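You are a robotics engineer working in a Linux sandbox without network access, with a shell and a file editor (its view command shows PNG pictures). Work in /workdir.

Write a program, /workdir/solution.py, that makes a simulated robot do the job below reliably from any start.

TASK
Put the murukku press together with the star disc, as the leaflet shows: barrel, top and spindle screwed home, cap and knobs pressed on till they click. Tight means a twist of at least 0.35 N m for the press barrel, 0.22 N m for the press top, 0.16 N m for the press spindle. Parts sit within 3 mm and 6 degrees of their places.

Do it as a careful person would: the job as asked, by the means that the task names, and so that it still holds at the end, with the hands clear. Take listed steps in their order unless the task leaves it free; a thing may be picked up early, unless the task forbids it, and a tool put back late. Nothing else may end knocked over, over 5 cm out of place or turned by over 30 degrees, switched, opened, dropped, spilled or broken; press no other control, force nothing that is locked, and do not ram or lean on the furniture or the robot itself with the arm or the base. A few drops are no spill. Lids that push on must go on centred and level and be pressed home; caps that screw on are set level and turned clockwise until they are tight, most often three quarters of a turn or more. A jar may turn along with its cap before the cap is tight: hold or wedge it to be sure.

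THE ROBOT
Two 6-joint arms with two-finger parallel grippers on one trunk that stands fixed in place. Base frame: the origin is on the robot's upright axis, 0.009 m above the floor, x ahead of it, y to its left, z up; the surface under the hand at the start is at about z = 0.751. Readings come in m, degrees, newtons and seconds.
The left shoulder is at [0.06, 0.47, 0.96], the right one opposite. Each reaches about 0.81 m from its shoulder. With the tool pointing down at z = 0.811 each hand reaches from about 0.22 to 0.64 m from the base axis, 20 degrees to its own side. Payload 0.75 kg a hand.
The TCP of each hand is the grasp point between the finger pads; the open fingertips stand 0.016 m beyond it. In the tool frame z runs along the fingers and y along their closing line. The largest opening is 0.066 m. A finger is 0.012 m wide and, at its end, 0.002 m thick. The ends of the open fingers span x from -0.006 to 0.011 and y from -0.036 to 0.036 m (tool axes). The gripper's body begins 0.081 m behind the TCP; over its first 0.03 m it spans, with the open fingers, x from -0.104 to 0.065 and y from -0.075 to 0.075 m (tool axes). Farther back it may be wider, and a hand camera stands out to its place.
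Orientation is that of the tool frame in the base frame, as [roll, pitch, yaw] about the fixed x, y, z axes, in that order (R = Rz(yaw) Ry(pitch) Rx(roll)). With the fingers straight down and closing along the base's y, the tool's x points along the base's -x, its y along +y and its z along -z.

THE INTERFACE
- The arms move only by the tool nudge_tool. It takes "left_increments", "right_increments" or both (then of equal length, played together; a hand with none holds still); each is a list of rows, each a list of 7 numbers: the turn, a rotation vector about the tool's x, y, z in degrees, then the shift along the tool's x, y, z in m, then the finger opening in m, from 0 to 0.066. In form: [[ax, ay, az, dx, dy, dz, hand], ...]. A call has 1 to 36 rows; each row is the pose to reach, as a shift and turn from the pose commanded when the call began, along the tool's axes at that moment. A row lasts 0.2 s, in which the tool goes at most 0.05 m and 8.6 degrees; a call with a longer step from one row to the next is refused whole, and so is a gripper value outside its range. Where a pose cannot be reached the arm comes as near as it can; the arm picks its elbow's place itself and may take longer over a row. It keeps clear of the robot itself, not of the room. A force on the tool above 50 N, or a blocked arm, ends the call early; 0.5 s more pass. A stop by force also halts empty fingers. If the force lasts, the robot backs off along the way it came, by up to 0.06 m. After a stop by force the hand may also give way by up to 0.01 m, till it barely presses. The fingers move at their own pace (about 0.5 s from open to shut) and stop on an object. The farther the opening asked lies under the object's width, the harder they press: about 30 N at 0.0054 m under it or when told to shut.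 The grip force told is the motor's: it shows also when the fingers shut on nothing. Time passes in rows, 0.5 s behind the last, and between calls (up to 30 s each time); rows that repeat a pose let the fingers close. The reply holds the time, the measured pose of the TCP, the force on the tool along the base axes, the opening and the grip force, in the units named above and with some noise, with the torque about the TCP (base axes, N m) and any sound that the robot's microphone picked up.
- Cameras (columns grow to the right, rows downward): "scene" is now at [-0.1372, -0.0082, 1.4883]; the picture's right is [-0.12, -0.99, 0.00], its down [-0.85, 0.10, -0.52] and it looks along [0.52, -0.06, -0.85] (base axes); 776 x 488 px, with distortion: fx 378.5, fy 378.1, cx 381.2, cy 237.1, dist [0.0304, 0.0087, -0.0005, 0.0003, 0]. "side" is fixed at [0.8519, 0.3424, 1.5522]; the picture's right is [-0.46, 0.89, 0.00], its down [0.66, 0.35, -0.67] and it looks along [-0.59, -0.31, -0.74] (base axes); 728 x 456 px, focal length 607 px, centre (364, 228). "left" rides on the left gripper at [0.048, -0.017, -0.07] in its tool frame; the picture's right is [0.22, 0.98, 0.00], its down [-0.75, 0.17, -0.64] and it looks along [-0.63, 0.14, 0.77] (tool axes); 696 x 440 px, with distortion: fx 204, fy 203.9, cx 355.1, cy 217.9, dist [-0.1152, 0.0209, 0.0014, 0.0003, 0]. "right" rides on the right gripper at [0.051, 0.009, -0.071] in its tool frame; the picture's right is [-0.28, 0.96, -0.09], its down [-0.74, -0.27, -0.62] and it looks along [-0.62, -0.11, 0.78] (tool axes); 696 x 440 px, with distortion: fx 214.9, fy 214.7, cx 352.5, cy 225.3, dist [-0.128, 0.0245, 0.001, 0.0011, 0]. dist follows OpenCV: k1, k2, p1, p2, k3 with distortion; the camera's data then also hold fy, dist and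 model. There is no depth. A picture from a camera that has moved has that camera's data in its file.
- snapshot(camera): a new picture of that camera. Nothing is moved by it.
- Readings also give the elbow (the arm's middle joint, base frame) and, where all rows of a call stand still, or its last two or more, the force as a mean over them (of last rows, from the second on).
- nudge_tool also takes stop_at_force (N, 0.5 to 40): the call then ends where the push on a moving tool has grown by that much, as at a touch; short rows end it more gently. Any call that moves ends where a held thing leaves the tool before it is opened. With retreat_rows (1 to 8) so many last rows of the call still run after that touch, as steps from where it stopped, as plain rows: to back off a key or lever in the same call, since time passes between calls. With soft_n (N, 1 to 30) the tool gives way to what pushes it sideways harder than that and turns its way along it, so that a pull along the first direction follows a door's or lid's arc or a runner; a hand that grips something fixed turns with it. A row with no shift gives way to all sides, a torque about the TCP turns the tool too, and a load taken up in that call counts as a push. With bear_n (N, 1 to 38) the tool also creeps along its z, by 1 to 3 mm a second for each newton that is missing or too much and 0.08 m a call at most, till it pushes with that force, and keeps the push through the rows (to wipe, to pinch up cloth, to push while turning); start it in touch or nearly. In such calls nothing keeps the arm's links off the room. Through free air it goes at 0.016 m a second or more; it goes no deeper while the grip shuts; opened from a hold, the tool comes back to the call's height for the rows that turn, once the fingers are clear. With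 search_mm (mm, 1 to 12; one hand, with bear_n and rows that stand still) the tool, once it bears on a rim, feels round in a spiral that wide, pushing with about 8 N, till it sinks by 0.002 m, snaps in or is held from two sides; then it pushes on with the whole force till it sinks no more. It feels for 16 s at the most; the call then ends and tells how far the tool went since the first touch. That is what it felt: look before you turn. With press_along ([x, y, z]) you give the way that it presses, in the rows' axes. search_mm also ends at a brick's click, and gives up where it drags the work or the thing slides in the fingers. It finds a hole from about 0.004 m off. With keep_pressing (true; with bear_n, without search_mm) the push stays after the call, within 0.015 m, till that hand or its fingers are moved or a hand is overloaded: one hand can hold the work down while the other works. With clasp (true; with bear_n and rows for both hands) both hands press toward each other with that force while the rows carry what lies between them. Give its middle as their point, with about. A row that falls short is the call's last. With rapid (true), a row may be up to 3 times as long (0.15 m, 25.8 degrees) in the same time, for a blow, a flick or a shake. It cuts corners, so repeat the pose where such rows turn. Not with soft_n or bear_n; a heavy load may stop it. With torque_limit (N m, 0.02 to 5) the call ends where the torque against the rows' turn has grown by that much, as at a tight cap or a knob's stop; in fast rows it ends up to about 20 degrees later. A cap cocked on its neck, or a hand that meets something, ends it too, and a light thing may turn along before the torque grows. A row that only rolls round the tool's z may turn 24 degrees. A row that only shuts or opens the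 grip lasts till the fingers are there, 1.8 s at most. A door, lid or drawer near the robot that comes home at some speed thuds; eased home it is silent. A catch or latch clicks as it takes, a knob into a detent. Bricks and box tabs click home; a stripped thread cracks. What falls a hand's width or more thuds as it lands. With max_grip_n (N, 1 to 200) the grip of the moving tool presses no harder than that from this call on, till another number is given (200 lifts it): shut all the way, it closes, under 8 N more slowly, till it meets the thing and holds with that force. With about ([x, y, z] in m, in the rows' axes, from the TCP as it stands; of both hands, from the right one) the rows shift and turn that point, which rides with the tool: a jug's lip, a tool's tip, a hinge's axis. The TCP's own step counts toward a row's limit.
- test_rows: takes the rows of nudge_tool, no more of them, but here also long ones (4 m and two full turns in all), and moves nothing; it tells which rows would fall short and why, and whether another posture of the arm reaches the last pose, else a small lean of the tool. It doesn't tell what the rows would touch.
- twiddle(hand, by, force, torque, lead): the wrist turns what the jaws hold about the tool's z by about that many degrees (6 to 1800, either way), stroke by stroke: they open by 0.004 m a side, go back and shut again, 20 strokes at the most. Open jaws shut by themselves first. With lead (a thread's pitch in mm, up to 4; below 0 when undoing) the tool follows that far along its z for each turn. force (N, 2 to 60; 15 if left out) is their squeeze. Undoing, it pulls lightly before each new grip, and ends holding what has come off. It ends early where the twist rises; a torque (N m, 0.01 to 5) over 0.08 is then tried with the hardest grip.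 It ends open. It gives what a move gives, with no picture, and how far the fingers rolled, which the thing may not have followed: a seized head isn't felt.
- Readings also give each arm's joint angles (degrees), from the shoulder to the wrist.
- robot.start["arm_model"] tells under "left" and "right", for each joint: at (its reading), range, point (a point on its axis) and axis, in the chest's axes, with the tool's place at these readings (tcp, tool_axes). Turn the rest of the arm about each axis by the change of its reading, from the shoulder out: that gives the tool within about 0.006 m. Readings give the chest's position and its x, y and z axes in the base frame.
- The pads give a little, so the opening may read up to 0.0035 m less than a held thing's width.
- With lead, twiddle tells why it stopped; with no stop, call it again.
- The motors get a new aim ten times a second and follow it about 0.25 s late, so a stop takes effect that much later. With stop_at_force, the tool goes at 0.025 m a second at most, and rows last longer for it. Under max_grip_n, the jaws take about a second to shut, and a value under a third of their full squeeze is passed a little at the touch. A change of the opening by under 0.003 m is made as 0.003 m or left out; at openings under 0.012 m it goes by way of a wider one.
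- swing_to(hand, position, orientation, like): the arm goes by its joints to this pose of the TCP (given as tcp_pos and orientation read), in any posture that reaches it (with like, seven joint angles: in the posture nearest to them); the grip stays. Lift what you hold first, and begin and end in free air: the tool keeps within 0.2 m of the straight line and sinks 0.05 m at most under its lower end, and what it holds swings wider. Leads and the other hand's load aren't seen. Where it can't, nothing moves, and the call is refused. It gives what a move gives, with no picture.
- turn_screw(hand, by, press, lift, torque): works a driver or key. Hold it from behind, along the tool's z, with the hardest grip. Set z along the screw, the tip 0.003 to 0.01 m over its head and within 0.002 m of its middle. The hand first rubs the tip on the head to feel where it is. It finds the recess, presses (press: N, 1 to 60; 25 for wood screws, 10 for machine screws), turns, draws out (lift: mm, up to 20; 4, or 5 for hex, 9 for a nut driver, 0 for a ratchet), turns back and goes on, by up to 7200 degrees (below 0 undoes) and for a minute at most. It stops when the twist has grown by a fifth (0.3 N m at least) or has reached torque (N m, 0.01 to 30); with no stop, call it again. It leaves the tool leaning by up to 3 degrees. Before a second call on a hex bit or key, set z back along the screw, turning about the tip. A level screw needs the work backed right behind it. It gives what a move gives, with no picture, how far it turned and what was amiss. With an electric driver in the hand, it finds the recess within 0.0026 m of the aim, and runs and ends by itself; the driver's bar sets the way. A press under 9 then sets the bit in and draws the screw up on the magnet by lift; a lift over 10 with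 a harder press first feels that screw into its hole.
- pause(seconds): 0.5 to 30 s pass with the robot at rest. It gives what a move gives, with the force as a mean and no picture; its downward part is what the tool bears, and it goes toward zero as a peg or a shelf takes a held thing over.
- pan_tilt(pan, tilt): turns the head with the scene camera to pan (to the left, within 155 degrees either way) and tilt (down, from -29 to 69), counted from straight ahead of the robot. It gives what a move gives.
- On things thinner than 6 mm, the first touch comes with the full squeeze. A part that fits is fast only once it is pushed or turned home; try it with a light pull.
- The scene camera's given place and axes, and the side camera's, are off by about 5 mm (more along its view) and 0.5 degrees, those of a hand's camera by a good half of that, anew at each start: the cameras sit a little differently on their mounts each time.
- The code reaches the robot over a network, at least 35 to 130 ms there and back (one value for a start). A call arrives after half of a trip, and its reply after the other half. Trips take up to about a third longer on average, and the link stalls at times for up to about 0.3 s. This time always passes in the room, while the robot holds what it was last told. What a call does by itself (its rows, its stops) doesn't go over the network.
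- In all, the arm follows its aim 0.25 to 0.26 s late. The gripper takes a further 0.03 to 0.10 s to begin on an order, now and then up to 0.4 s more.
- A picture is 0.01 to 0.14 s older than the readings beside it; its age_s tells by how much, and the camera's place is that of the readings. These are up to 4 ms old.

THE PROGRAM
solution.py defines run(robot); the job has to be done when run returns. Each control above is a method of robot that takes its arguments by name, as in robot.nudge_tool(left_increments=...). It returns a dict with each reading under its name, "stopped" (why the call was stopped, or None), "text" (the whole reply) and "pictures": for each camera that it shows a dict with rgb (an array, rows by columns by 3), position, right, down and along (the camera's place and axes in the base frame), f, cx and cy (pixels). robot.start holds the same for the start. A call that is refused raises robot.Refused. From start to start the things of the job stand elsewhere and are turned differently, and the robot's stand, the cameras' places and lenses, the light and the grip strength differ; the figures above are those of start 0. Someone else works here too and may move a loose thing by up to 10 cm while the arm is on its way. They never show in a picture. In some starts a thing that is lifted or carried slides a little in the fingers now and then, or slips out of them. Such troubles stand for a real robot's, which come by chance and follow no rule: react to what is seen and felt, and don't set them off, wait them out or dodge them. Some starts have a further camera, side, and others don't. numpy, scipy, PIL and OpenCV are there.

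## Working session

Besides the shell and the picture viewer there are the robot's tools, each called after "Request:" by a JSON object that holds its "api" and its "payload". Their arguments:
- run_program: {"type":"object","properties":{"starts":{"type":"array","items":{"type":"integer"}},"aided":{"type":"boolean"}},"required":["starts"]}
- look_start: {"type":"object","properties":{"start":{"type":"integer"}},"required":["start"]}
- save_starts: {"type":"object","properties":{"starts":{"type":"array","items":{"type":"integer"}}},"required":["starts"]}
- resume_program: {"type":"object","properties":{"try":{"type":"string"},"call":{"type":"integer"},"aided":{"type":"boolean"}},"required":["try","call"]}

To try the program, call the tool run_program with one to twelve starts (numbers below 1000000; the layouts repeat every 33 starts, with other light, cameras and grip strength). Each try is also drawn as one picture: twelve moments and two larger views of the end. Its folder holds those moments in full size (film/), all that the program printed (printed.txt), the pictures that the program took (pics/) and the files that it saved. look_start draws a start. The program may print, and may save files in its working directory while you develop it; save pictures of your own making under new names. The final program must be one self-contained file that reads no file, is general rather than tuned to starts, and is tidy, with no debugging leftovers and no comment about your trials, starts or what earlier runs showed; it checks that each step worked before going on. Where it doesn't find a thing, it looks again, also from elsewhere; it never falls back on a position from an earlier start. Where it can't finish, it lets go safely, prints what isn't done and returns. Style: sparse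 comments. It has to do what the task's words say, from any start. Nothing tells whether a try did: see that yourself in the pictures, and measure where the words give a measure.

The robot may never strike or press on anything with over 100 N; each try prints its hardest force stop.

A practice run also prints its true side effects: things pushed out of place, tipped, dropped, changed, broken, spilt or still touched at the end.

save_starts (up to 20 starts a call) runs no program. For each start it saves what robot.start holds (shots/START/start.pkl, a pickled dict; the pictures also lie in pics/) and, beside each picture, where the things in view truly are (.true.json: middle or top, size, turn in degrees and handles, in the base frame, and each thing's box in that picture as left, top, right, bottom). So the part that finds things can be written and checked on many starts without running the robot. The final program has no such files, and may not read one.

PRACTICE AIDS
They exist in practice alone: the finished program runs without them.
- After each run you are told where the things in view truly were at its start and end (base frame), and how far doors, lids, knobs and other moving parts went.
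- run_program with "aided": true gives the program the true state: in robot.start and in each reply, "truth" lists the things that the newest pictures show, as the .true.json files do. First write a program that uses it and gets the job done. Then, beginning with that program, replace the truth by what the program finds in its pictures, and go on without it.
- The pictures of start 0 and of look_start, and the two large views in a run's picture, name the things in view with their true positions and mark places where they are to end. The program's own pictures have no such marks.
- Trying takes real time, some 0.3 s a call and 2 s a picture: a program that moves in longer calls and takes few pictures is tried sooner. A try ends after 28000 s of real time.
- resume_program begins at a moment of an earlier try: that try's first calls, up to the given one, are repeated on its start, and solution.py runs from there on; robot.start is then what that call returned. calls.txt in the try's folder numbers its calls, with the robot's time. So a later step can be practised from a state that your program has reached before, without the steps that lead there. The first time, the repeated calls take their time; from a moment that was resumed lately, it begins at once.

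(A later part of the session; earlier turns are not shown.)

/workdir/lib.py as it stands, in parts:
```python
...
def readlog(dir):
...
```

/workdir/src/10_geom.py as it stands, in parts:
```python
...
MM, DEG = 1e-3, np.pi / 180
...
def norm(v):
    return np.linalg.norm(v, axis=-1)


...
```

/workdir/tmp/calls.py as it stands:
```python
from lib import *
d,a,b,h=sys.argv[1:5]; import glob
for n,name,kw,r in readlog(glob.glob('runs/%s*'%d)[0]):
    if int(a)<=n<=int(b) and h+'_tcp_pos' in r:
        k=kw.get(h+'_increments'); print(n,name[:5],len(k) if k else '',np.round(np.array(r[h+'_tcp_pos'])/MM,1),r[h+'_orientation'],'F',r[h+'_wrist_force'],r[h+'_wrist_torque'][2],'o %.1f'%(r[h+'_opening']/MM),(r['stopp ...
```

```bash
cd /workdir && f() { awk -v a=$2 -v b=$3 '/stroke /{n=$2} n>=a&&n<=b&&/twist|stroke /' runs/$1/out.txt | tr -s ' ' | cut -c1-90; }; f 036_start0 515 599; echo; f 036_start17 720 745;  f 036_start17 966 966 | head -12
```

```text
 stroke 515 2.14 20 20 [-2.1 1.3 1. ] 0.282 9.4 False T [ 0 0 142] y73 t0 S [409 -34] y-13
 stroke 523 0.198 9 9 [-2. -1.2 0.8] 0.155 10.3 False T [ 0 0 142] y71 t0 S [409 -34] y-13
 twist 0 -0.0337 12 [10.4 13.1 15.3] [-0.1 -0.1 -0.2 -0.2]
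 twist 1 0.0844 16 [ 4.7 5.6 15.9] [-0.2 -0.2 -0.3 -0.8]
 twist 2 0.0788 16 [ 8.8 10.9 17.5] [-0.2 -0.2 -0.3 -1.9]
 twist 3 0.0873 20 [12.1 14.4 23.5] [-0.1 -0.3 -0.4 -3.1]
 stroke 534 0.812 9 9 [-1.3 -0.1 -0.4] 0.12 10.3 False T [ 0 0 142] y70 t0 S [409 -34] y-1
 stroke 540 0.837 9 9 [-1.2 0.2 0.7] 0.115 10.3 False T [ 0 0 142] y70 t0 S [409 -34] y-13
 twist 0 -0.0143 12 [ 2.9 3.4 11.6] [-0. -0.2 -0.2 -0.2]
 twist 1 0.0952 16 [ 6.5 7.4 16.1] [-0.1 -1. -0.3 -0.9]
 twist 2 0.0388 16 [ 3.2 2.5 12.8] [-0.2 -1. -0.3 -2.2]
 twist 3 0.0822 20 [11.1 11.6 20.9] [-0.1 -1. -0.4 -3.3]
 stroke 554 0.656 9 9 [-0.9 0.5 2.1] 0.193 10.3 False T [ 0 0 142] y69 t0 S [409 -34] y-13
 twist 0 -0.0387 12 [ 5.7 6.8 15.2] [ 0. -0.1 -0.3 -0.1]
 twist 1 0.0667 16 [ 2.3 2.8 16.6] [ 0. -0.2 -0.4 -0.6]
 twist 2 0.0821 16 [-1.7 -2.1 12.2] [-0.3 -0.8 -0.3 -1.8]
 twist 3 0.0913 20 [ 9.2 10.1 20.6] [-0.2 -0.8 -0.4 -3.1]
 stroke 566 0.439 5 9 [-1.1 -1.7 0.7] -0.0827 9.4 stopped in row 7 (right hand): T [ 0 0 1
 stroke 573 0.873 0 0 [-0.3 1.1 -0.4] -0.0372 10.3 False T [ 0 0 142] y68 t0 S [409 -34] y
 twist 0 -0.00022 12 [ 8.4 11.5 16.6] [ 0.1 -0.2 -0.2 -0. ]
 twist 1 0.0744 16 [ 4.1 5.6 16.1] [-0.1 -0.3 -0.3 -0.5]
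 twist 2 0.0785 20 [ 1.4 2.3 18.6] [-0.3 -1.1 -0.5 -2. ]
 twist 3 0.051 24 [-0.9 -1.3 18.9] [-0.4 -1.1 -0.5 -3.3]
 stroke 587 0.471 9 9 [-1.3 -0.3 2.3] 0.153 10.3 False T [ 0 0 142] y68 t0 S [409 -34] y-1
 twist 0 0.0421 12 [-1.3 -2. 8.3] [-0.2 -0.2 -0.2 -0.2]
 twist 1 0.155 16 [ 4.5 4.7 15.6] [-0.1 -0.1 -0.3 -0.6]
 twist 2 0.152 16 [ 7.6 9.2 20.2] [ 0. -0.1 -0.4 -1.9]
 twist 3 0.0762 20 [13.7 16.4 26.7] [-0.2 -0.4 -0.4 -3.1]
 twist 4 0.0786 24 [10.1 12.4 25.4] [-0.2 -0.4 -0.7 -4.5]
 stroke 599 0.41 9 9 [-1.3 -0.7 -0. ] 0.147 10.3 False T [ 0 0 142] y68 t0 S [409 -34] y-1
 twist 0 -0.0239 12 [ 6. 6.9 15.3] [ 0.1 -0.1 -0.2 -0. ]
 twist 1 0.106 16 [ 5.6 6.9 17.7] [ 0. -0.2 -0.3 -0.7]
 twist 2 0.124 16 [ 7.4 9.5 17.6] [ 0. -0.2 -0.3 -1.5]
 twist 3 0.147 20 [13.6 16.7 26.1] [-0.4 -0.6 -0.3 -2.9]
 twist 4 0.151 24 [ 9.3 11.4 26.7] [-0.6 -0.7 -0.4 -4.3]
 twist 5 0.106 28 [16.8 21.1 37.4] [-0.4 -1.3 -0.6 -5.5]
 twist 6 0.169 25.6 [11.9 12.3 30. ] [-0.5 -1.2 -0.5 -6.5]
 twist 7 0.156 29.6 [ 3.6 1.6 29.4] [-1. -2.1 -0.5 -8.5]
 twist 8 0.185 33.6 [ 7.6 6.4 33.2] [-1.1 -2. -0.5 -9.2]
 twist 9 0.143 34 [ 8.3 7.5 32.1] [ -1.2 -2. -0.5 -10.5]

 stroke 720 0.472 7 7 [ 1.2 -3.6 0.5] 0.171 9.9 False T [ 0 0 136] y-2 t0 S [497 -94] y-10
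 twist 0 -0.0898 12 [ 8.3 8.2 14.5] [-1. -1.2 0.1 0.4]
 twist 1 0.0265 16 [10.6 9.8 19.7] [-1.2 -1.4 -0.1 -0.6]
 twist 2 0.119 16 [14.1 10.7 20.8] [-1.2 -1.7 -0.3 -1.7]
 twist 3 0.117 20 [17.6 12.9 26.8] [-2.8 -3. -0.7 -3.4]
 stroke 731 0.493 7 7 [-0.9 -2. 0.8] 0.222 9.9 False T [ 0 0 136] y-4 t0 S [495 -98] y-109
 twist 0 -0.0946 12 [10.9 10.6 13.3] [-1.6 -1.7 0.1 0.5]
 twist 1 0.0737 16 [11.5 9.4 20.1] [-2.5 -3.1 -0.2 -0.4]
 twist 2 0.134 16 [12.8 8. 21.6] [-2.6 -3. -0.4 -1.7]
 twist 3 0.0656 20 [13.3 9.6 25. ] [-3. -3.1 -0.9 -3.1]
 stroke 742 0.644 7 7 [-0.6 -0.8 1.2] 0.148 9.9 False T [ 1 1 136] y-5 t0 S [ 493 -101] y-
 twist 0 -0.0741 12 [11.3 10.7 15.2] [-1.8 -1.8 -0.2 0.6]
 twist 1 -0.0164 16 [10.4 9. 19.3] [-2.3 -2.6 -0.4 -0.4]
 twist 2 -0.0232 20 [13.5 10.4 24.5] [-3. -3. -1.5 -1.5]
 twist 3 0.054 24 [16.8 13.1 31.7] [-3.2 -3.2 -1.6 -2.8]
 stroke 966 0.528 10 10 [-1.1 -0.2 -0.3] 0.258 9 False T [ 0 0 136] y-17 t0 S [ 467 -127] 
 twist 0 0.0933 12 [ 7.9 5.4 14.7] [ 0.1 -0.1 0. 0. ]
 twist 1 0.221 16 [-1. -2. 15.5] [ 0.1 -0.2 0. -0.1]
 twist 2 0.268 16 [10. 6.3 20.2] [-0. -0.2 0. -1.4]
 twist 3 0.222 20 [11.8 7.3 25.3] [-0. -0.2 -0.3 -2.8]
 twist 4 0.264 24 [ 8.8 5.1 26.3] [-0.2 -0. -0.9 -3.9]
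 twist 5 0.301 28 [14.4 10.3 37.9] [-0. -0. -1. -4.8]
 twist 6 0.32 28.1 [ 4.2 1.4 32. ] [-0.1 -0.2 -1. -6.3]
 twist 7 0.32 32.1 [ 3.2 0. 32.6] [-0.2 -0.2 -0.9 -7.4]
```

```bash
cd /workdir && awk '/==== spindle/{p=1} /INSPECT/{p=0} /==== (handle|cap)/{p=1} p&&/grasp|likeliest|grip| at /' runs/036_start17/out.txt | tr -s ' ' | head -56; awk '/==== cap/{p=1} p&&/push|INSP|down/' runs/036_start17/out.txt | tr -s ' ' | cut -c1-80
```

```text
 grasp 8.19 right (36 10.8 3) 90 False
 likeliest 2 0.267 0.311 0.019 [-1.4 6.7 -0. ]
 grasp 8.23 right (36 10.8 3) 90 False
 likeliest 0 0.208 0.208 0.0538 [-0. -0.3 0. ]
 likeliest 1 0.243 0.315 0.0566 [ 0.6 -6.1 0.1]
 grasp 8.2 right (36 10.8 3) 90 False
 likeliest 2 0.213 0.27 0.00448 [-0.7 6.7 -0. ]
 grasp 8.24 right (36 10.8 3) 90 False
 likeliest 1 0.213 0.293 0.0662 [ 0.6 -6.4 0. ]
 grasp 8.16 right (36 10.8 3) 80 False
 likeliest 0 0.327 0.327 0.00809 [ 0. 0. -0.]
 likeliest 0 0.358 0.358 0.0244 [ 0.1 -0.2 -0.1]
 at [ 0.3 0.2 -0.1]
 grip 1.04
 likeliest 0 0.295 0.295 0.108 [ 0.9 0.3 -0.1]
 likeliest 0 0.259 0.259 0.153 [ 0.1 -0.5 -0.7]
 likeliest 0 0.233 0.233 0.0914 [ 0.2 0.5 -1.4]
 likeliest 0 0.268 0.268 0.129 [ 0.1 0.1 -1.4]
 likeliest 0 0.243 0.243 0.254 [-0.2 0.3 0.5]
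 likeliest 0 0.287 0.287 0.15 [ 0.3 -0.1 -0.5]
 likeliest 0 0.258 0.258 0.26 [-0.4 0.7 1.4]
 likeliest 0 0.368 0.368 0.368 [ 0.2 0.3 -0.7]
 grasp 0.68 right (7.5 21.8 3) 20 False
 likeliest 7 0.0471 0.302 0.0166 [ 5.5 -7.2 -0. ]
 grasp 0.566 right (7.5 21.8 3) 20 False
 likeliest 4 0.288 0.348 0.177 [-4.8 -5.3 -0. ]
 grasp 0.518 right (7.5 21.8 3) 20 False
 likeliest 0 0.524 0.524 0.254 [1.3 0.5 0.1]
 likeliest 0 0.544 0.544 0.308 [-0. 0.1 -0.1]
 at [0.7 0.3 0.8]
 grip 0.49
 likeliest 0 0.491 0.491 0.167 [ 0.7 -0.1 -1.4]
 likeliest 0 0.504 0.504 0.493 [-0.2 -0.2 -0. ]
 likeliest 0 0.509 0.509 0.506 [-0.2 -0. -0.1]
 likeliest 0 0.528 0.528 0.0781 [0.1 0.3 0. ]
 grasp 0.888 right (7 17.6 3) 20 False
 likeliest 1 0.11 0.334 0.071 [ 0.5 -8.5 0. ]
 grasp 0.887 right (7 17.6 3) 20 False
 likeliest 1 0.331 0.659 0.1 [-1.3 -3.5 -0.1]
 likeliest 0 0.607 0.607 0.0307 [-0.2 -0. -0.2]
 at [ 0.6 -0.8 0.7]
 grip 0.218
 likeliest 0 0.586 0.586 -0.195 [ 0.1 -0.2 -0.8]
 likeliest 0 0.551 0.551 0.341 [ 0.3 -0.7 -0.2]
 likeliest 0 0.504 0.504 0.508 [0.1 0.6 0.1]
 likeliest 0 0.47 0.47 0.467 [0.2 0.1 0.2]
 down [-0.1 0.1 -0.2] 2.8
 down [ 0. -0.7 -2.3] 2
 down [-0.1 0.1 -3.7] 1.5
 down [ 0. -0.1 -5.4] 3.9
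 down [ 0.1 -0.2 -5.4] 4.1
 down [ 0.1 -0.1 -5.4] 4.5
 push 2 [0. 0. 0.] 4.5 
 push 4.5 [-0.2 -0.3 -0.1] 5.44 
 push 7 [-0.5 -0.4 -0.4] 7.66 
 push 9.5 [-0.8 -0.5 -0.6] 10.6 
 push 12 [-1. -0.8 -0.7] 8.05 
 push 14.5 [-1. -0.9 -1. ] 15.3 
 push 17 [-1.6 -1.8 -1.4] 15 snap
 INSPECT 1095 0.2 -0.666 0.409 0.47 T [ 0 0 174] y-61 t0 S [ 465 -128] y-116
 down [ 0.4 -0.3 0.7] -3.5
 down [-0.2 -0.6 -0.6] -2.4
 down [ 0.7 -0.7 -2. ] -3.4
 down [-0.8 -0. -5. ] -3.9
 down [ -0.6 -0.4 -11. ] -4
 down [ 0.2 -0. -14.4] -3.1
 down [ 0.4 -0.1 -14.5] -2.4
 down [ 0.4 0.1 -14.5] -2.2
 push 2 [0. 0. 0.] -2.2 
 push 4.5 [-0.6 -0.5 0.1] 2.24 
 push 7 [-1. -1. -0.1] 6.65 
 push 9.5 [-2.7 -2.6 -0.2] 11.9 
 push 12 [-2.8 -3.9 -2.3] 15.6 pop
 push 14.5 [-3.9 -4.4 -3.2] 20.4 pop
 INSPECT 1157 1.36 1.52 0.923 0.594 T [ 40 31 181] y-117 t0 S [ 461 -133] y-117
 push 2 [0. 0. 0.] 6.02 pop
 push 4.5 [-0.9 -1.5 -0.3] 2.35 pop
 push 7 [-2.4 -3.4 -1.7] 4.7 pop
 push 9.5 [-2.3 -3.3 -2. ] 5.74 pop
 push 12 [-2.1 -3.8 -2.6] 9.86 pop
 push 14.5 [-2.2 -4.1 -3. ] 8.71 pop
 push 17 [-3.1 -6.1 -4.4] 15.4 pop
 INSPECT 1182 0.738 2.15 0.764 0.581 T [ 39 32 181] y-105 t0 S [ 461 -133] y-117
 INSPECT 1198 0.961 1.94 0.373 0.603 T [ 39 32 181] y-105 t0 S [ 461 -133] y-117
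 push 2 [0. 0. 0.] 1.02 pop
 push 4.5 [ 1.7 -0.7 -1.1] 12.8 pop
 push 7 [ 0.5 -0.6 -1.3] 12.6 pop
 push 9.5 [ 0.8 -1.1 -1.4] 14 pop
 push 12 [ 0.7 -1.3 -1.2] 19.7 pop
 push 14.5 [ 0.7 -1.6 -1.2] 21.7 pop
 push 17 [ 0.2 -2.8 -1.4] 24.8 pop
 push 19.5 [ 0.1 -2.9 -1.4] 27.9 pop
 push 22 [ 0. -3.4 -1.4] 36.7 pop
 INSPECT 1226 0.754 0.967 0.9 0.603 T [ 40 32 179] y-104 t0 S [ 458 -135] y-118
 down [-0.5 0.2 1.1] 6
 down [ 0.5 -0.7 -0.5] 4.4
 down [ 0.2 -0.4 -4.2] 5.1
 down [ 0.4 -0.4 -9.8] 5.7
 down [ -0.5 0.4 -15. ] 6.3
 down [ -0.5 0.4 -15.3] 4.6
 down [ -0.4 0.4 -15.3] 7.6
 push 2 [0. 0. 0.] 7.6 
 push 4.5 [ 0.2 -0.2 -1. ] 7.12 
 push 7 [ 0. 0.1 -1.2] 10.6 
 push 9.5 [-0. 0.7 -3. ] 13.6 snap
 INSPECT 1277 0.319 0.601 1.08 0.526 T [ 39 32 179] y-104 t0 S [ 459 -134] y-119
```

```bash
cd /workdir && cat > tmp/snd.py <<'EOF'
from lib import *
d,a=sys.argv[1],int(sys.argv[2]); last=None
for n,name,kw,r in readlog('runs/'+d):
    if n<a: continue
    if r.get('heard'): print(n,'HEARD',r['heard'],'|',[l for l in r['text'].split('\n') if 'heard' in l or 'ound' in l])
    T=r.get('truth')
    if T:
        st=[t for t in T if t['name']=='press spindle']
        if not st: continue
        s=' '.join('%s %s t%.0f'%(t['name'].split()[-1],np.round((np.array(t['centre'])-st[0]['centre'])/MM,1),t['tilt']) for t in T if t['name'] in('cross handle','spindle cap','wooden knob') and t['centre'][2]>.9)+' sp t%.1f'%st[0]['tilt']
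        if s!=last: print(n,s)
        last=s
EOF
./py tmp/snd.py 036_start17 1080; ./py tmp/snd.py 034_start1 800 | tail -22
```

```text
1080 handle [ 0.  0. 32.] t0 cap [ 0.  0. 40.] t4 sp t0.0
1084 handle [ 0.  0. 32.] t0 cap [ 0.  0. 39.] t4 sp t0.0
1085 handle [ 0.  0. 32.] t0 cap [-1.  0. 39.] t4 sp t0.0
1088 HEARD snap | ['heard: snap']
1088 handle [ 0.  0. 32.] t0 cap [ 0.  0. 38.] t2 sp t0.0
1089 handle [ 1.  0. 32.] t0 cap [ 0.  0. 38.] t1 sp t0.0
1090 handle [ 1.  0. 32.] t0 cap [ 0.  0. 38.] t0 sp t0.0
1111 handle [ 1.  0. 32.] t0 cap [ 0.  0. 38.] t0 knob [ 36.  31. 142.] t35 sp t0.0
1112 handle [ 1.  0. 32.] t0 cap [ 0.  0. 38.] t0 knob [37. 31. 84.] t35 sp t0.0
1113 handle [ 1.  0. 32.] t0 cap [ 0.  0. 38.] t0 knob [37. 31. 83.] t35 sp t0.0
1120 handle [ 1.  0. 32.] t0 cap [ 0.  0. 38.] t0 knob [39. 30. 84.] t1 sp t0.0
1122 handle [ 1.  0. 32.] t0 cap [ 0.  0. 38.] t0 knob [40. 30. 84.] t0 sp t0.0
1127 handle [ 1.  0. 32.] t0 cap [ 0.  0. 38.] t0 knob [40. 32. 66.] t1 sp t0.0
1130 handle [ 1.  0. 32.] t0 cap [ 0.  0. 38.] t0 knob [39. 32. 59.] t1 sp t0.0
1131 handle [ 1.  0. 32.] t0 cap [ 0.  0. 38.] t0 knob [39. 33. 60.] t0 sp t0.0
1132 handle [ 1.  0. 32.] t0 cap [ 0.  0. 38.] t0 knob [39. 33. 62.] t0 sp t0.0
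1133 handle [ 1.  0. 32.] t0 cap [ 0.  0. 38.] t0 knob [40. 33. 61.] t1 sp t0.0
1135 handle [ 1.  0. 32.] t0 cap [ 0.  0. 38.] t0 knob [39. 33. 60.] t1 sp t0.0
1136 handle [ 1.  0. 32.] t0 cap [ 0.  0. 38.] t0 knob [40. 32. 59.] t1 sp t0.0
1137 handle [ 1.  0. 32.] t0 cap [ 0.  0. 38.] t0 knob [39. 32. 58.] t1 sp t0.0
1138 handle [ 0.  0. 32.] t0 cap [ 0.  0. 38.] t0 knob [40. 32. 56.] t1 sp t0.0
1139 handle [ 0.  0. 32.] t0 cap [ 0.  0. 38.] t0 knob [39. 33. 53.] t1 sp t0.0
1140 handle [ 0.  0. 32.] t0 cap [ 0.  0. 38.] t0 knob [39. 32. 47.] t1 sp t0.0
1141 handle [ 0.  0. 32.] t1 cap [ 0.  0. 38.] t0 knob [40. 33. 44.] t1 sp t0.0
1146 handle [ 0.  0. 32.] t1 cap [ 0.  0. 38.] t0 knob [39. 32. 44.] t2 sp t0.0
1147 handle [ 0.  0. 32.] t2 cap [ 0.  0. 38.] t1 knob [39. 32. 43.] t3 sp t0.0
1148 handle [ 0.  0. 32.] t2 cap [ 0.  0. 38.] t1 knob [40. 32. 43.] t3 sp t0.0
1149 HEARD pop | ['heard: pop']
1149 handle [ 0.  1. 33.] t5 cap [ 0.  0. 39.] t0 knob [40. 33. 41.] t4 sp t0.0
1150 handle [ 0.  0. 33.] t5 cap [ 0. -1. 39.] t0 knob [40. 32. 41.] t4 sp t0.0
1151 handle [ 1.  0. 32.] t2 cap [ 1.  0. 39.] t1 knob [40. 34. 45.] t2 sp t1.0
1152 handle [-1.  0. 32.] t0 cap [-1.  1. 39.] t0 knob [40. 31. 45.] t0 sp t0.0
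1165 handle [ 0.  0. 33.] t3 cap [-1.  1. 39.] t0 knob [41. 31. 43.] t1 sp t0.0
1167 handle [ 0.  1. 33.] t4 cap [-1.  1. 39.] t0 knob [40. 32. 42.] t0 sp t0.0
1169 handle [ 0.  1. 33.] t5 cap [-1.  1. 39.] t0 knob [40. 32. 42.] t1 sp t0.0
1170 handle [ 0.  1. 33.] t5 cap [-1.  1. 39.] t0 knob [40. 32. 41.] t1 sp t0.0
1171 handle [ 0.  1. 33.] t5 cap [ 0.  1. 39.] t0 knob [40. 32. 41.] t3 sp t0.0
1172 handle [ 0.  0. 33.] t2 cap [-1.  1. 39.] t0 knob [40. 34. 43.] t7 sp t0.0
1173 handle [ 0.  0. 33.] t2 cap [-1.  1. 39.] t0 knob [40. 34. 44.] t7 sp t0.0
1174 handle [-1.  0. 32.] t0 cap [-1.  0. 39.] t0 knob [39. 32. 45.] t0 sp t0.0
1206 handle [ 0.  1. 33.] t4 cap [-1.  1. 39.] t0 knob [40. 33. 42.] t1 sp t0.0
1207 handle [ 0.  1. 33.] t5 cap [ 0.  1. 39.] t0 knob [41. 32. 41.] t3 sp t0.0
1208 handle [ 0.  1. 33.] t5 cap [ 0.  1. 39.] t0 knob [40. 33. 41.] t1 sp t0.0
1209 handle [ 0.  1. 33.] t5 cap [-1.  0. 39.] t0 knob [40. 32. 41.] t2 sp t0.0
1211 handle [ 0.  0. 33.] t5 cap [-1.  0. 39.] t0 knob [40. 32. 41.] t2 sp t0.0
1212 handle [ 1.  1. 33.] t5 cap [ 0.  0. 39.] t0 knob [41. 32. 41.] t3 sp t0.0
1214 handle [ 1.  0. 33.] t5 cap [ 0.  0. 39.] t0 knob [41. 32. 41.] t3 sp t0.0
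1215 HEARD snap | ['heard: snap']
1215 handle [ 1.  0. 33.] t4 cap [ 0.  0. 39.] t0 knob [41. 32. 40.] t4 sp t0.0
1216 handle [ 1.  0. 33.] t5 cap [ 0.  0. 39.] t0 knob [41. 32. 40.] t5 sp t0.0
1218 handle [ 0.  0. 32.] t0 cap [ 0.  0. 39.] t0 knob [40. 32. 43.] t0 sp t0.0
1246 handle [ 0.  0. 32.] t0 cap [ 0.  0. 39.] t0 knob [40. 32. 43.] t0 knob [ -38. -104.   91.] t1 sp t0.0
1247 handle [ 0.  0. 32.] t0 cap [ 0.  0. 39.] t0 knob [40. 32. 43.] t0 knob [ -38. -104.   92.] t0 sp t0.0
1248 handle [ 0.  0. 32.] t0 cap [ 0.  0. 39.] t0 knob [40. 32. 43.] t0 knob [-39. -36.  82.] t0 sp t0.0
1249 handle [ 0.  0. 32.] t0 cap [ 0.  0. 39.] t0 knob [40. 32. 43.] t0 knob [-38. -35.  81.] t1 sp t0.0
1250 handle [ 0.  0. 32.] t0 cap [ 0.  0. 39.] t0 knob [40. 32. 43.] t0 knob [-39. -35.  81.] t1 sp t0.0
1255 handle [ 0.  0. 32.] t0 cap [ 0.  0. 39.] t0 knob [40. 32. 43.] t0 knob [-41. -31.  64.] t2 sp t0.0
1258 handle [ 0.  0. 32.] t0 cap [ 0.  0. 39.] t0 knob [40. 32. 43.] t0 knob [-40. -32.  60.] t2 sp t0.0
1259 handle [ 0.  0. 32.] t0 cap [ 0.  0. 39.] t0 knob [40. 32. 43.] t0 knob [-40. -32.  58.] t2 sp t0.0
1260 handle [ 0.  0. 32.] t0 cap [ 0.  0. 39.] t0 knob [39. 32. 43.] t0 knob [-39. -33.  57.] t2 sp t0.0
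1261 handle [ 0.  0. 32.] t0 cap [ 0.  0. 39.] t0 knob [39. 32. 43.] t0 knob [-39. -33.  53.] t2 sp t0.0
1262 handle [ 0.  0. 32.] t0 cap [ 0.  0. 39.] t0 knob [39. 32. 43.] t0 knob [-39. -33.  47.] t2 sp t0.0
1263 handle [ 0. -1. 33.] t4 cap [ 0.  0. 39.] t0 knob [39. 31. 47.] t4 knob [-40. -32.  42.] t2 sp t0.0
1264 handle [ 0. -1. 33.] t4 cap [ 0.  0. 39.] t0 knob [39. 31. 48.] t4 knob [-40. -32.  42.] t2 sp t0.0
1265 handle [ 0.  0. 33.] t4 cap [ 0.  0. 39.] t0 knob [39. 31. 48.] t4 knob [-40. -32.  42.] t2 sp t0.0
1268 handle [ 0.  0. 33.] t5 cap [ 0.  0. 39.] t0 knob [39. 31. 48.] t5 knob [-40. -32.  41.] t2 sp t0.0
1270 HEARD snap | ['heard: snap']
1270 handle [-1. -1. 33.] t5 cap [ 0.  0. 39.] t0 knob [38. 30. 48.] t5 knob [-42. -32.  40.] t4 sp t0.0
1271 handle [-1. -1. 33.] t4 cap [ 0.  0. 39.] t0 knob [38. 31. 47.] t4 knob [-41. -33.  41.] t4 sp t0.0
1272 handle [ 0.  0. 32.] t0 cap [ 0.  0. 39.] t0 knob [39. 32. 43.] t0 knob [-40. -32.  43.] t0 sp t0.0
800 handle [ 0.  0. 36.] t0 cap [ 0.  0. 42.] t0 knob [26. 49. 48.] t0 knob [-22. -51.  69.] t1 sp t0.0
803 handle [ 0.  0. 36.] t0 cap [ 0.  0. 42.] t0 knob [26. 49. 48.] t0 knob [-24. -50.  65.] t1 sp t0.0
804 handle [ 0.  0. 36.] t0 cap [ 0.  0. 42.] t0 knob [26. 49. 48.] t0 knob [-23. -50.  65.] t1 sp t0.0
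805 handle [ 0.  0. 36.] t0 cap [ 0.  0. 42.] t0 knob [26. 49. 48.] t0 knob [-23. -51.  66.] t1 sp t0.0
806 handle [ 0.  0. 36.] t0 cap [ 0.  0. 42.] t0 knob [25. 50. 48.] t0 knob [-22. -51.  64.] t1 sp t0.0
808 handle [ 0.  0. 36.] t0 cap [ 0.  0. 42.] t0 knob [25. 50. 48.] t0 knob [-22. -51.  65.] t1 sp t0.0
809 handle [ 0.  0. 36.] t0 cap [ 0.  0. 42.] t0 knob [25. 50. 48.] t0 knob [-22. -51.  64.] t1 sp t0.0
810 handle [ 0.  0. 36.] t0 cap [ 0.  0. 42.] t0 knob [24. 50. 48.] t0 knob [-22. -51.  63.] t1 sp t0.0
811 handle [ 0.  0. 36.] t0 cap [ 0.  0. 42.] t0 knob [24. 50. 48.] t0 knob [-22. -51.  61.] t1 sp t0.0
813 handle [ 0.  0. 36.] t0 cap [ 0.  0. 42.] t0 knob [24. 50. 48.] t0 knob [-22. -51.  58.] t1 sp t0.0
814 handle [ 1.  0. 36.] t0 cap [ 0.  0. 42.] t0 knob [23. 51. 48.] t0 knob [-22. -51.  52.] t1 sp t0.0
815 handle [ 0. -1. 36.] t1 cap [ 0.  0. 42.] t0 knob [23. 50. 49.] t1 knob [-22. -51.  48.] t1 sp t0.0
817 handle [ 0. -1. 36.] t1 cap [ 0. -1. 42.] t1 knob [23. 50. 49.] t1 knob [-22. -51.  48.] t1 sp t0.0
818 handle [ 0. -1. 36.] t2 cap [ 0. -1. 42.] t1 knob [23. 50. 50.] t2 knob [-22. -51.  47.] t1 sp t0.0
821 HEARD snap | ['heard: snap']
821 handle [ 0.  0. 36.] t1 cap [ 0.  0. 42.] t0 knob [23. 50. 49.] t1 knob [-22. -51.  47.] t1 sp t0.0
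822 handle [ 1.  0. 36.] t1 cap [ 0.  0. 42.] t0 knob [23. 51. 48.] t1 knob [-22. -51.  48.] t1 sp t0.0
823 handle [ 1.  0. 36.] t0 cap [ 0.  0. 42.] t0 knob [23. 51. 48.] t0 knob [-22. -51.  48.] t0 sp t0.0
```

```bash
cd /workdir && cat > tmp/tr.py <<'EOF'
from lib import *
import glob
d,a,b=sys.argv[1],int(sys.argv[2]),int(sys.argv[3]); names=sys.argv[4:]; last={}
for n,name,kw,r in readlog(glob.glob('runs/%s*'%d)[0]):
    if not a<=n<=b: continue
    for t in r.get('truth') or []:
        if not names or any(t['name'].endswith(x) for x in names):
            c=np.array(t['centre'])/MM; L=last.setdefault(t['name'],[])
            if all(norm(c-o)>1.5 for o in L[-(4 if 'knob' in t['name'] else 1):]):
                if L or names: print(n,name[:5],kw.get('hand') or list(kw)[0][:5],t['name'],c,'y',t['yaw'],'t',t['tilt'])
                L.append(c)
EOF
./py tmp/tr.py 036_start17 520 590 spindle 'spindle board' handle; ./py tmp/tr.py 036_start17 590 1000 'spindle board'; ./py tmp/calls.py 036_start17 528 562 right | cut -c1-70; ./py - <<'EOF'
from lib import *
for d in ('036_start17','036_start0','034_start1','032_start6'):
    F={}
    for n,name,kw,r in readlog('runs/'+d):
        for h in('left','right'):
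            k=kw.get(h+'_increments')
            if k and k[-1][6]==0: F.setdefault((h,int(r[h+'_opening']*100)),[]).append(r[h+'_gripper_force'])
    print(d,{k:np.median(v).round(1).item() for k,v in sorted(F.items())})
EOF
```

```text
520 swing right cross handle [ 516. -383.  789.] y 39.0 t 0
520 swing right press spindle [ 679. -207.  779.] y 176.0 t 84
520 swing right spindle board [ 559. -282.  788.] y -83.0 t 0
565 nudge right press spindle [ 677. -206.  821.] y 176.0 t 84
566 swing right press spindle [ 644. -204.  892.] y 176.0 t 84
568 nudge right press spindle [504. -76. 988.] y 133.0 t 0
574 nudge right press spindle [505. -75. 972.] y 132.0 t 1
577 nudge right press spindle [503. -74. 967.] y 133.0 t 1
579 nudge right press spindle [502. -74. 963.] y 136.0 t 0
581 nudge right press spindle [503. -74. 965.] y 136.0 t 1
582 nudge right press spindle [503. -74. 963.] y 130.0 t 1
590 snaps camer spindle board [ 559. -282.  788.] y -83.0 t 0
830 nudge right spindle board [ 559. -284.  788.] y -82.0 t 0
844 nudge right spindle board [ 558. -286.  788.] y -81.0 t 0
876 nudge right spindle board [ 558. -288.  788.] y -81.0 t 0
906 nudge right spindle board [ 557. -290.  788.] y -80.0 t 0
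966 nudge right spindle board [ 556. -292.  788.] y -80.0 t 0
528 pause  [ 300.1 -501.4 1080.5] [-179.9, 0.0, 180.0] F [6.6, -0.7, 2
529 nudge 2 [ 300.  -501.5 1080.5] [-179.9, 0.0, 179.9] F [6.0, -0.6, 
530 swing  [ 673.5 -213.6  834.2] [-151.3, 5.1, -84.0] F [-16.9, -8.1,
531 pause  [ 674.5 -213.   834.1] [-151.1, 5.0, -83.6] F [-15.2, -7.0,
533 nudge 3 [ 674.9 -213.2  834.6] [-151.0, 5.4, -83.7] F [7.8, 3.7, -
534 swing  [ 301.4 -501.4 1080.2] [-179.9, 0.2, -179.8] F [9.0, -1.5, 
535 nudge 2 [ 301.1 -501.4 1079.9] [-179.9, 0.2, -179.8] F [8.4, -1.0,
536 swing  [ 672.6 -206.8  833.7] [-151.2, 5.1, -83.2] F [-17.4, -7.9,
537 pause  [ 673.6 -205.9  834.4] [-150.8, 5.1, -82.9] F [-7.7, -2.9, 
539 nudge 5 [ 673.2 -207.6  811.4] [-151.1, 5.0, -83.0] F [0.5, 0.6, 3
541 nudge 5 [ 673.9 -208.2  833. ] [-151.2, 4.9, -83.2] F [-2.9, -1.3,
542 swing  [ 300.9 -500.  1080.5] [-179.9, 0.3, 180.0] F [8.6, -0.3, 3
543 nudge 2 [ 300.  -500.6 1080.5] [180.0, 0.0, 179.9] F [-0.8, 0.5, -
544 swing  [ 673.1 -213.7  834.1] [-151.2, 6.5, -82.8] F [-16.4, -7.0,
545 pause  [ 673.6 -213.5  834.2] [-151.1, 6.5, -82.7] F [-16.5, -7.4,
547 nudge 3 [ 674.3 -213.1  834.4] [-150.8, 6.6, -82.7] F [8.0, 3.0, 2
548 swing  [ 301.3 -500.9 1080.2] [-179.9, 0.2, -179.7] F [8.0, -0.2, 
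549 nudge 2 [ 300.5 -501.2 1080.2] [-179.9, 0.2, 179.9] F [8.0, -1.7, 
550 swing  [ 672.4 -206.6  834.2] [-151.0, 6.7, -82.3] F [-17.0, -8.4,
551 pause  [ 672.7 -206.5  833.9] [-151.0, 6.7, -82.2] F [-16.8, -7.4,
553 nudge 3 [ 673.3 -207.3  833.5] [-151.1, 6.7, -82.2] F [-18.6, -7.9
554 swing  [ 301.1 -500.9 1080.1] [-179.9, 0.1, -179.8] F [8.4, -0.8, 
555 nudge 2 [ 300.6 -501.1 1080. ] [180.0, 0.0, -179.9] F [0.2, -0.1, 
556 swing  [ 672.8 -211.1  833.6] [-151.6, -2.0, -86.8] F [-17.5, -8.6
557 pause  [ 674.3 -210.8  833.9] [-151.3, -2.0, -86.8] F [-18.4, -9.8
559 nudge 5 [ 673.2 -211.8  807.6] [-151.7, -2.2, -87.2] F [-7.4, -3.7
561 nudge 4 [ 674.5 -211.2  795.3] [-151.3, -2.5, -87.8] F [-17.7, -9.
562 nudge 2 [ 675.6 -210.5  791.1] [-151.0, -2.3, -87.8] F [-12.0, -5.
036_start17 {('left', 1): 33.0, ('left', 2): 33.0, ('left', 4): 32.9, ('right', 0): 32.9, ('right', 1): 32.9, ('right', 2): 33.0, ('right', 4): 32.6}
036_start0 {('left', 1): 30.0, ('left', 2): 29.9, ('left', 4): 30.0, ('left', 5): 30.0, ('right', 0): 30.0, ('right', 1): 30.0, ('right', 2): 30.0, ('right', 4): 29.8, ('right', 5): 29.7}
034_start1 {('left', 0): 32.8, ('left', 1): 33.0, ('left', 2): 32.9, ('left', 4): 33.2, ('left', 5): 33.0, ('right', 1): 33.0, ('right', 2): 33.1}
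032_start6 {('left', 0): 32.8, ('left', 1): 33.0, ('left', 2): 33.0, ('left', 4): 30.6, ('left', 5): 32.9, ('right', 2): 33.1}
```

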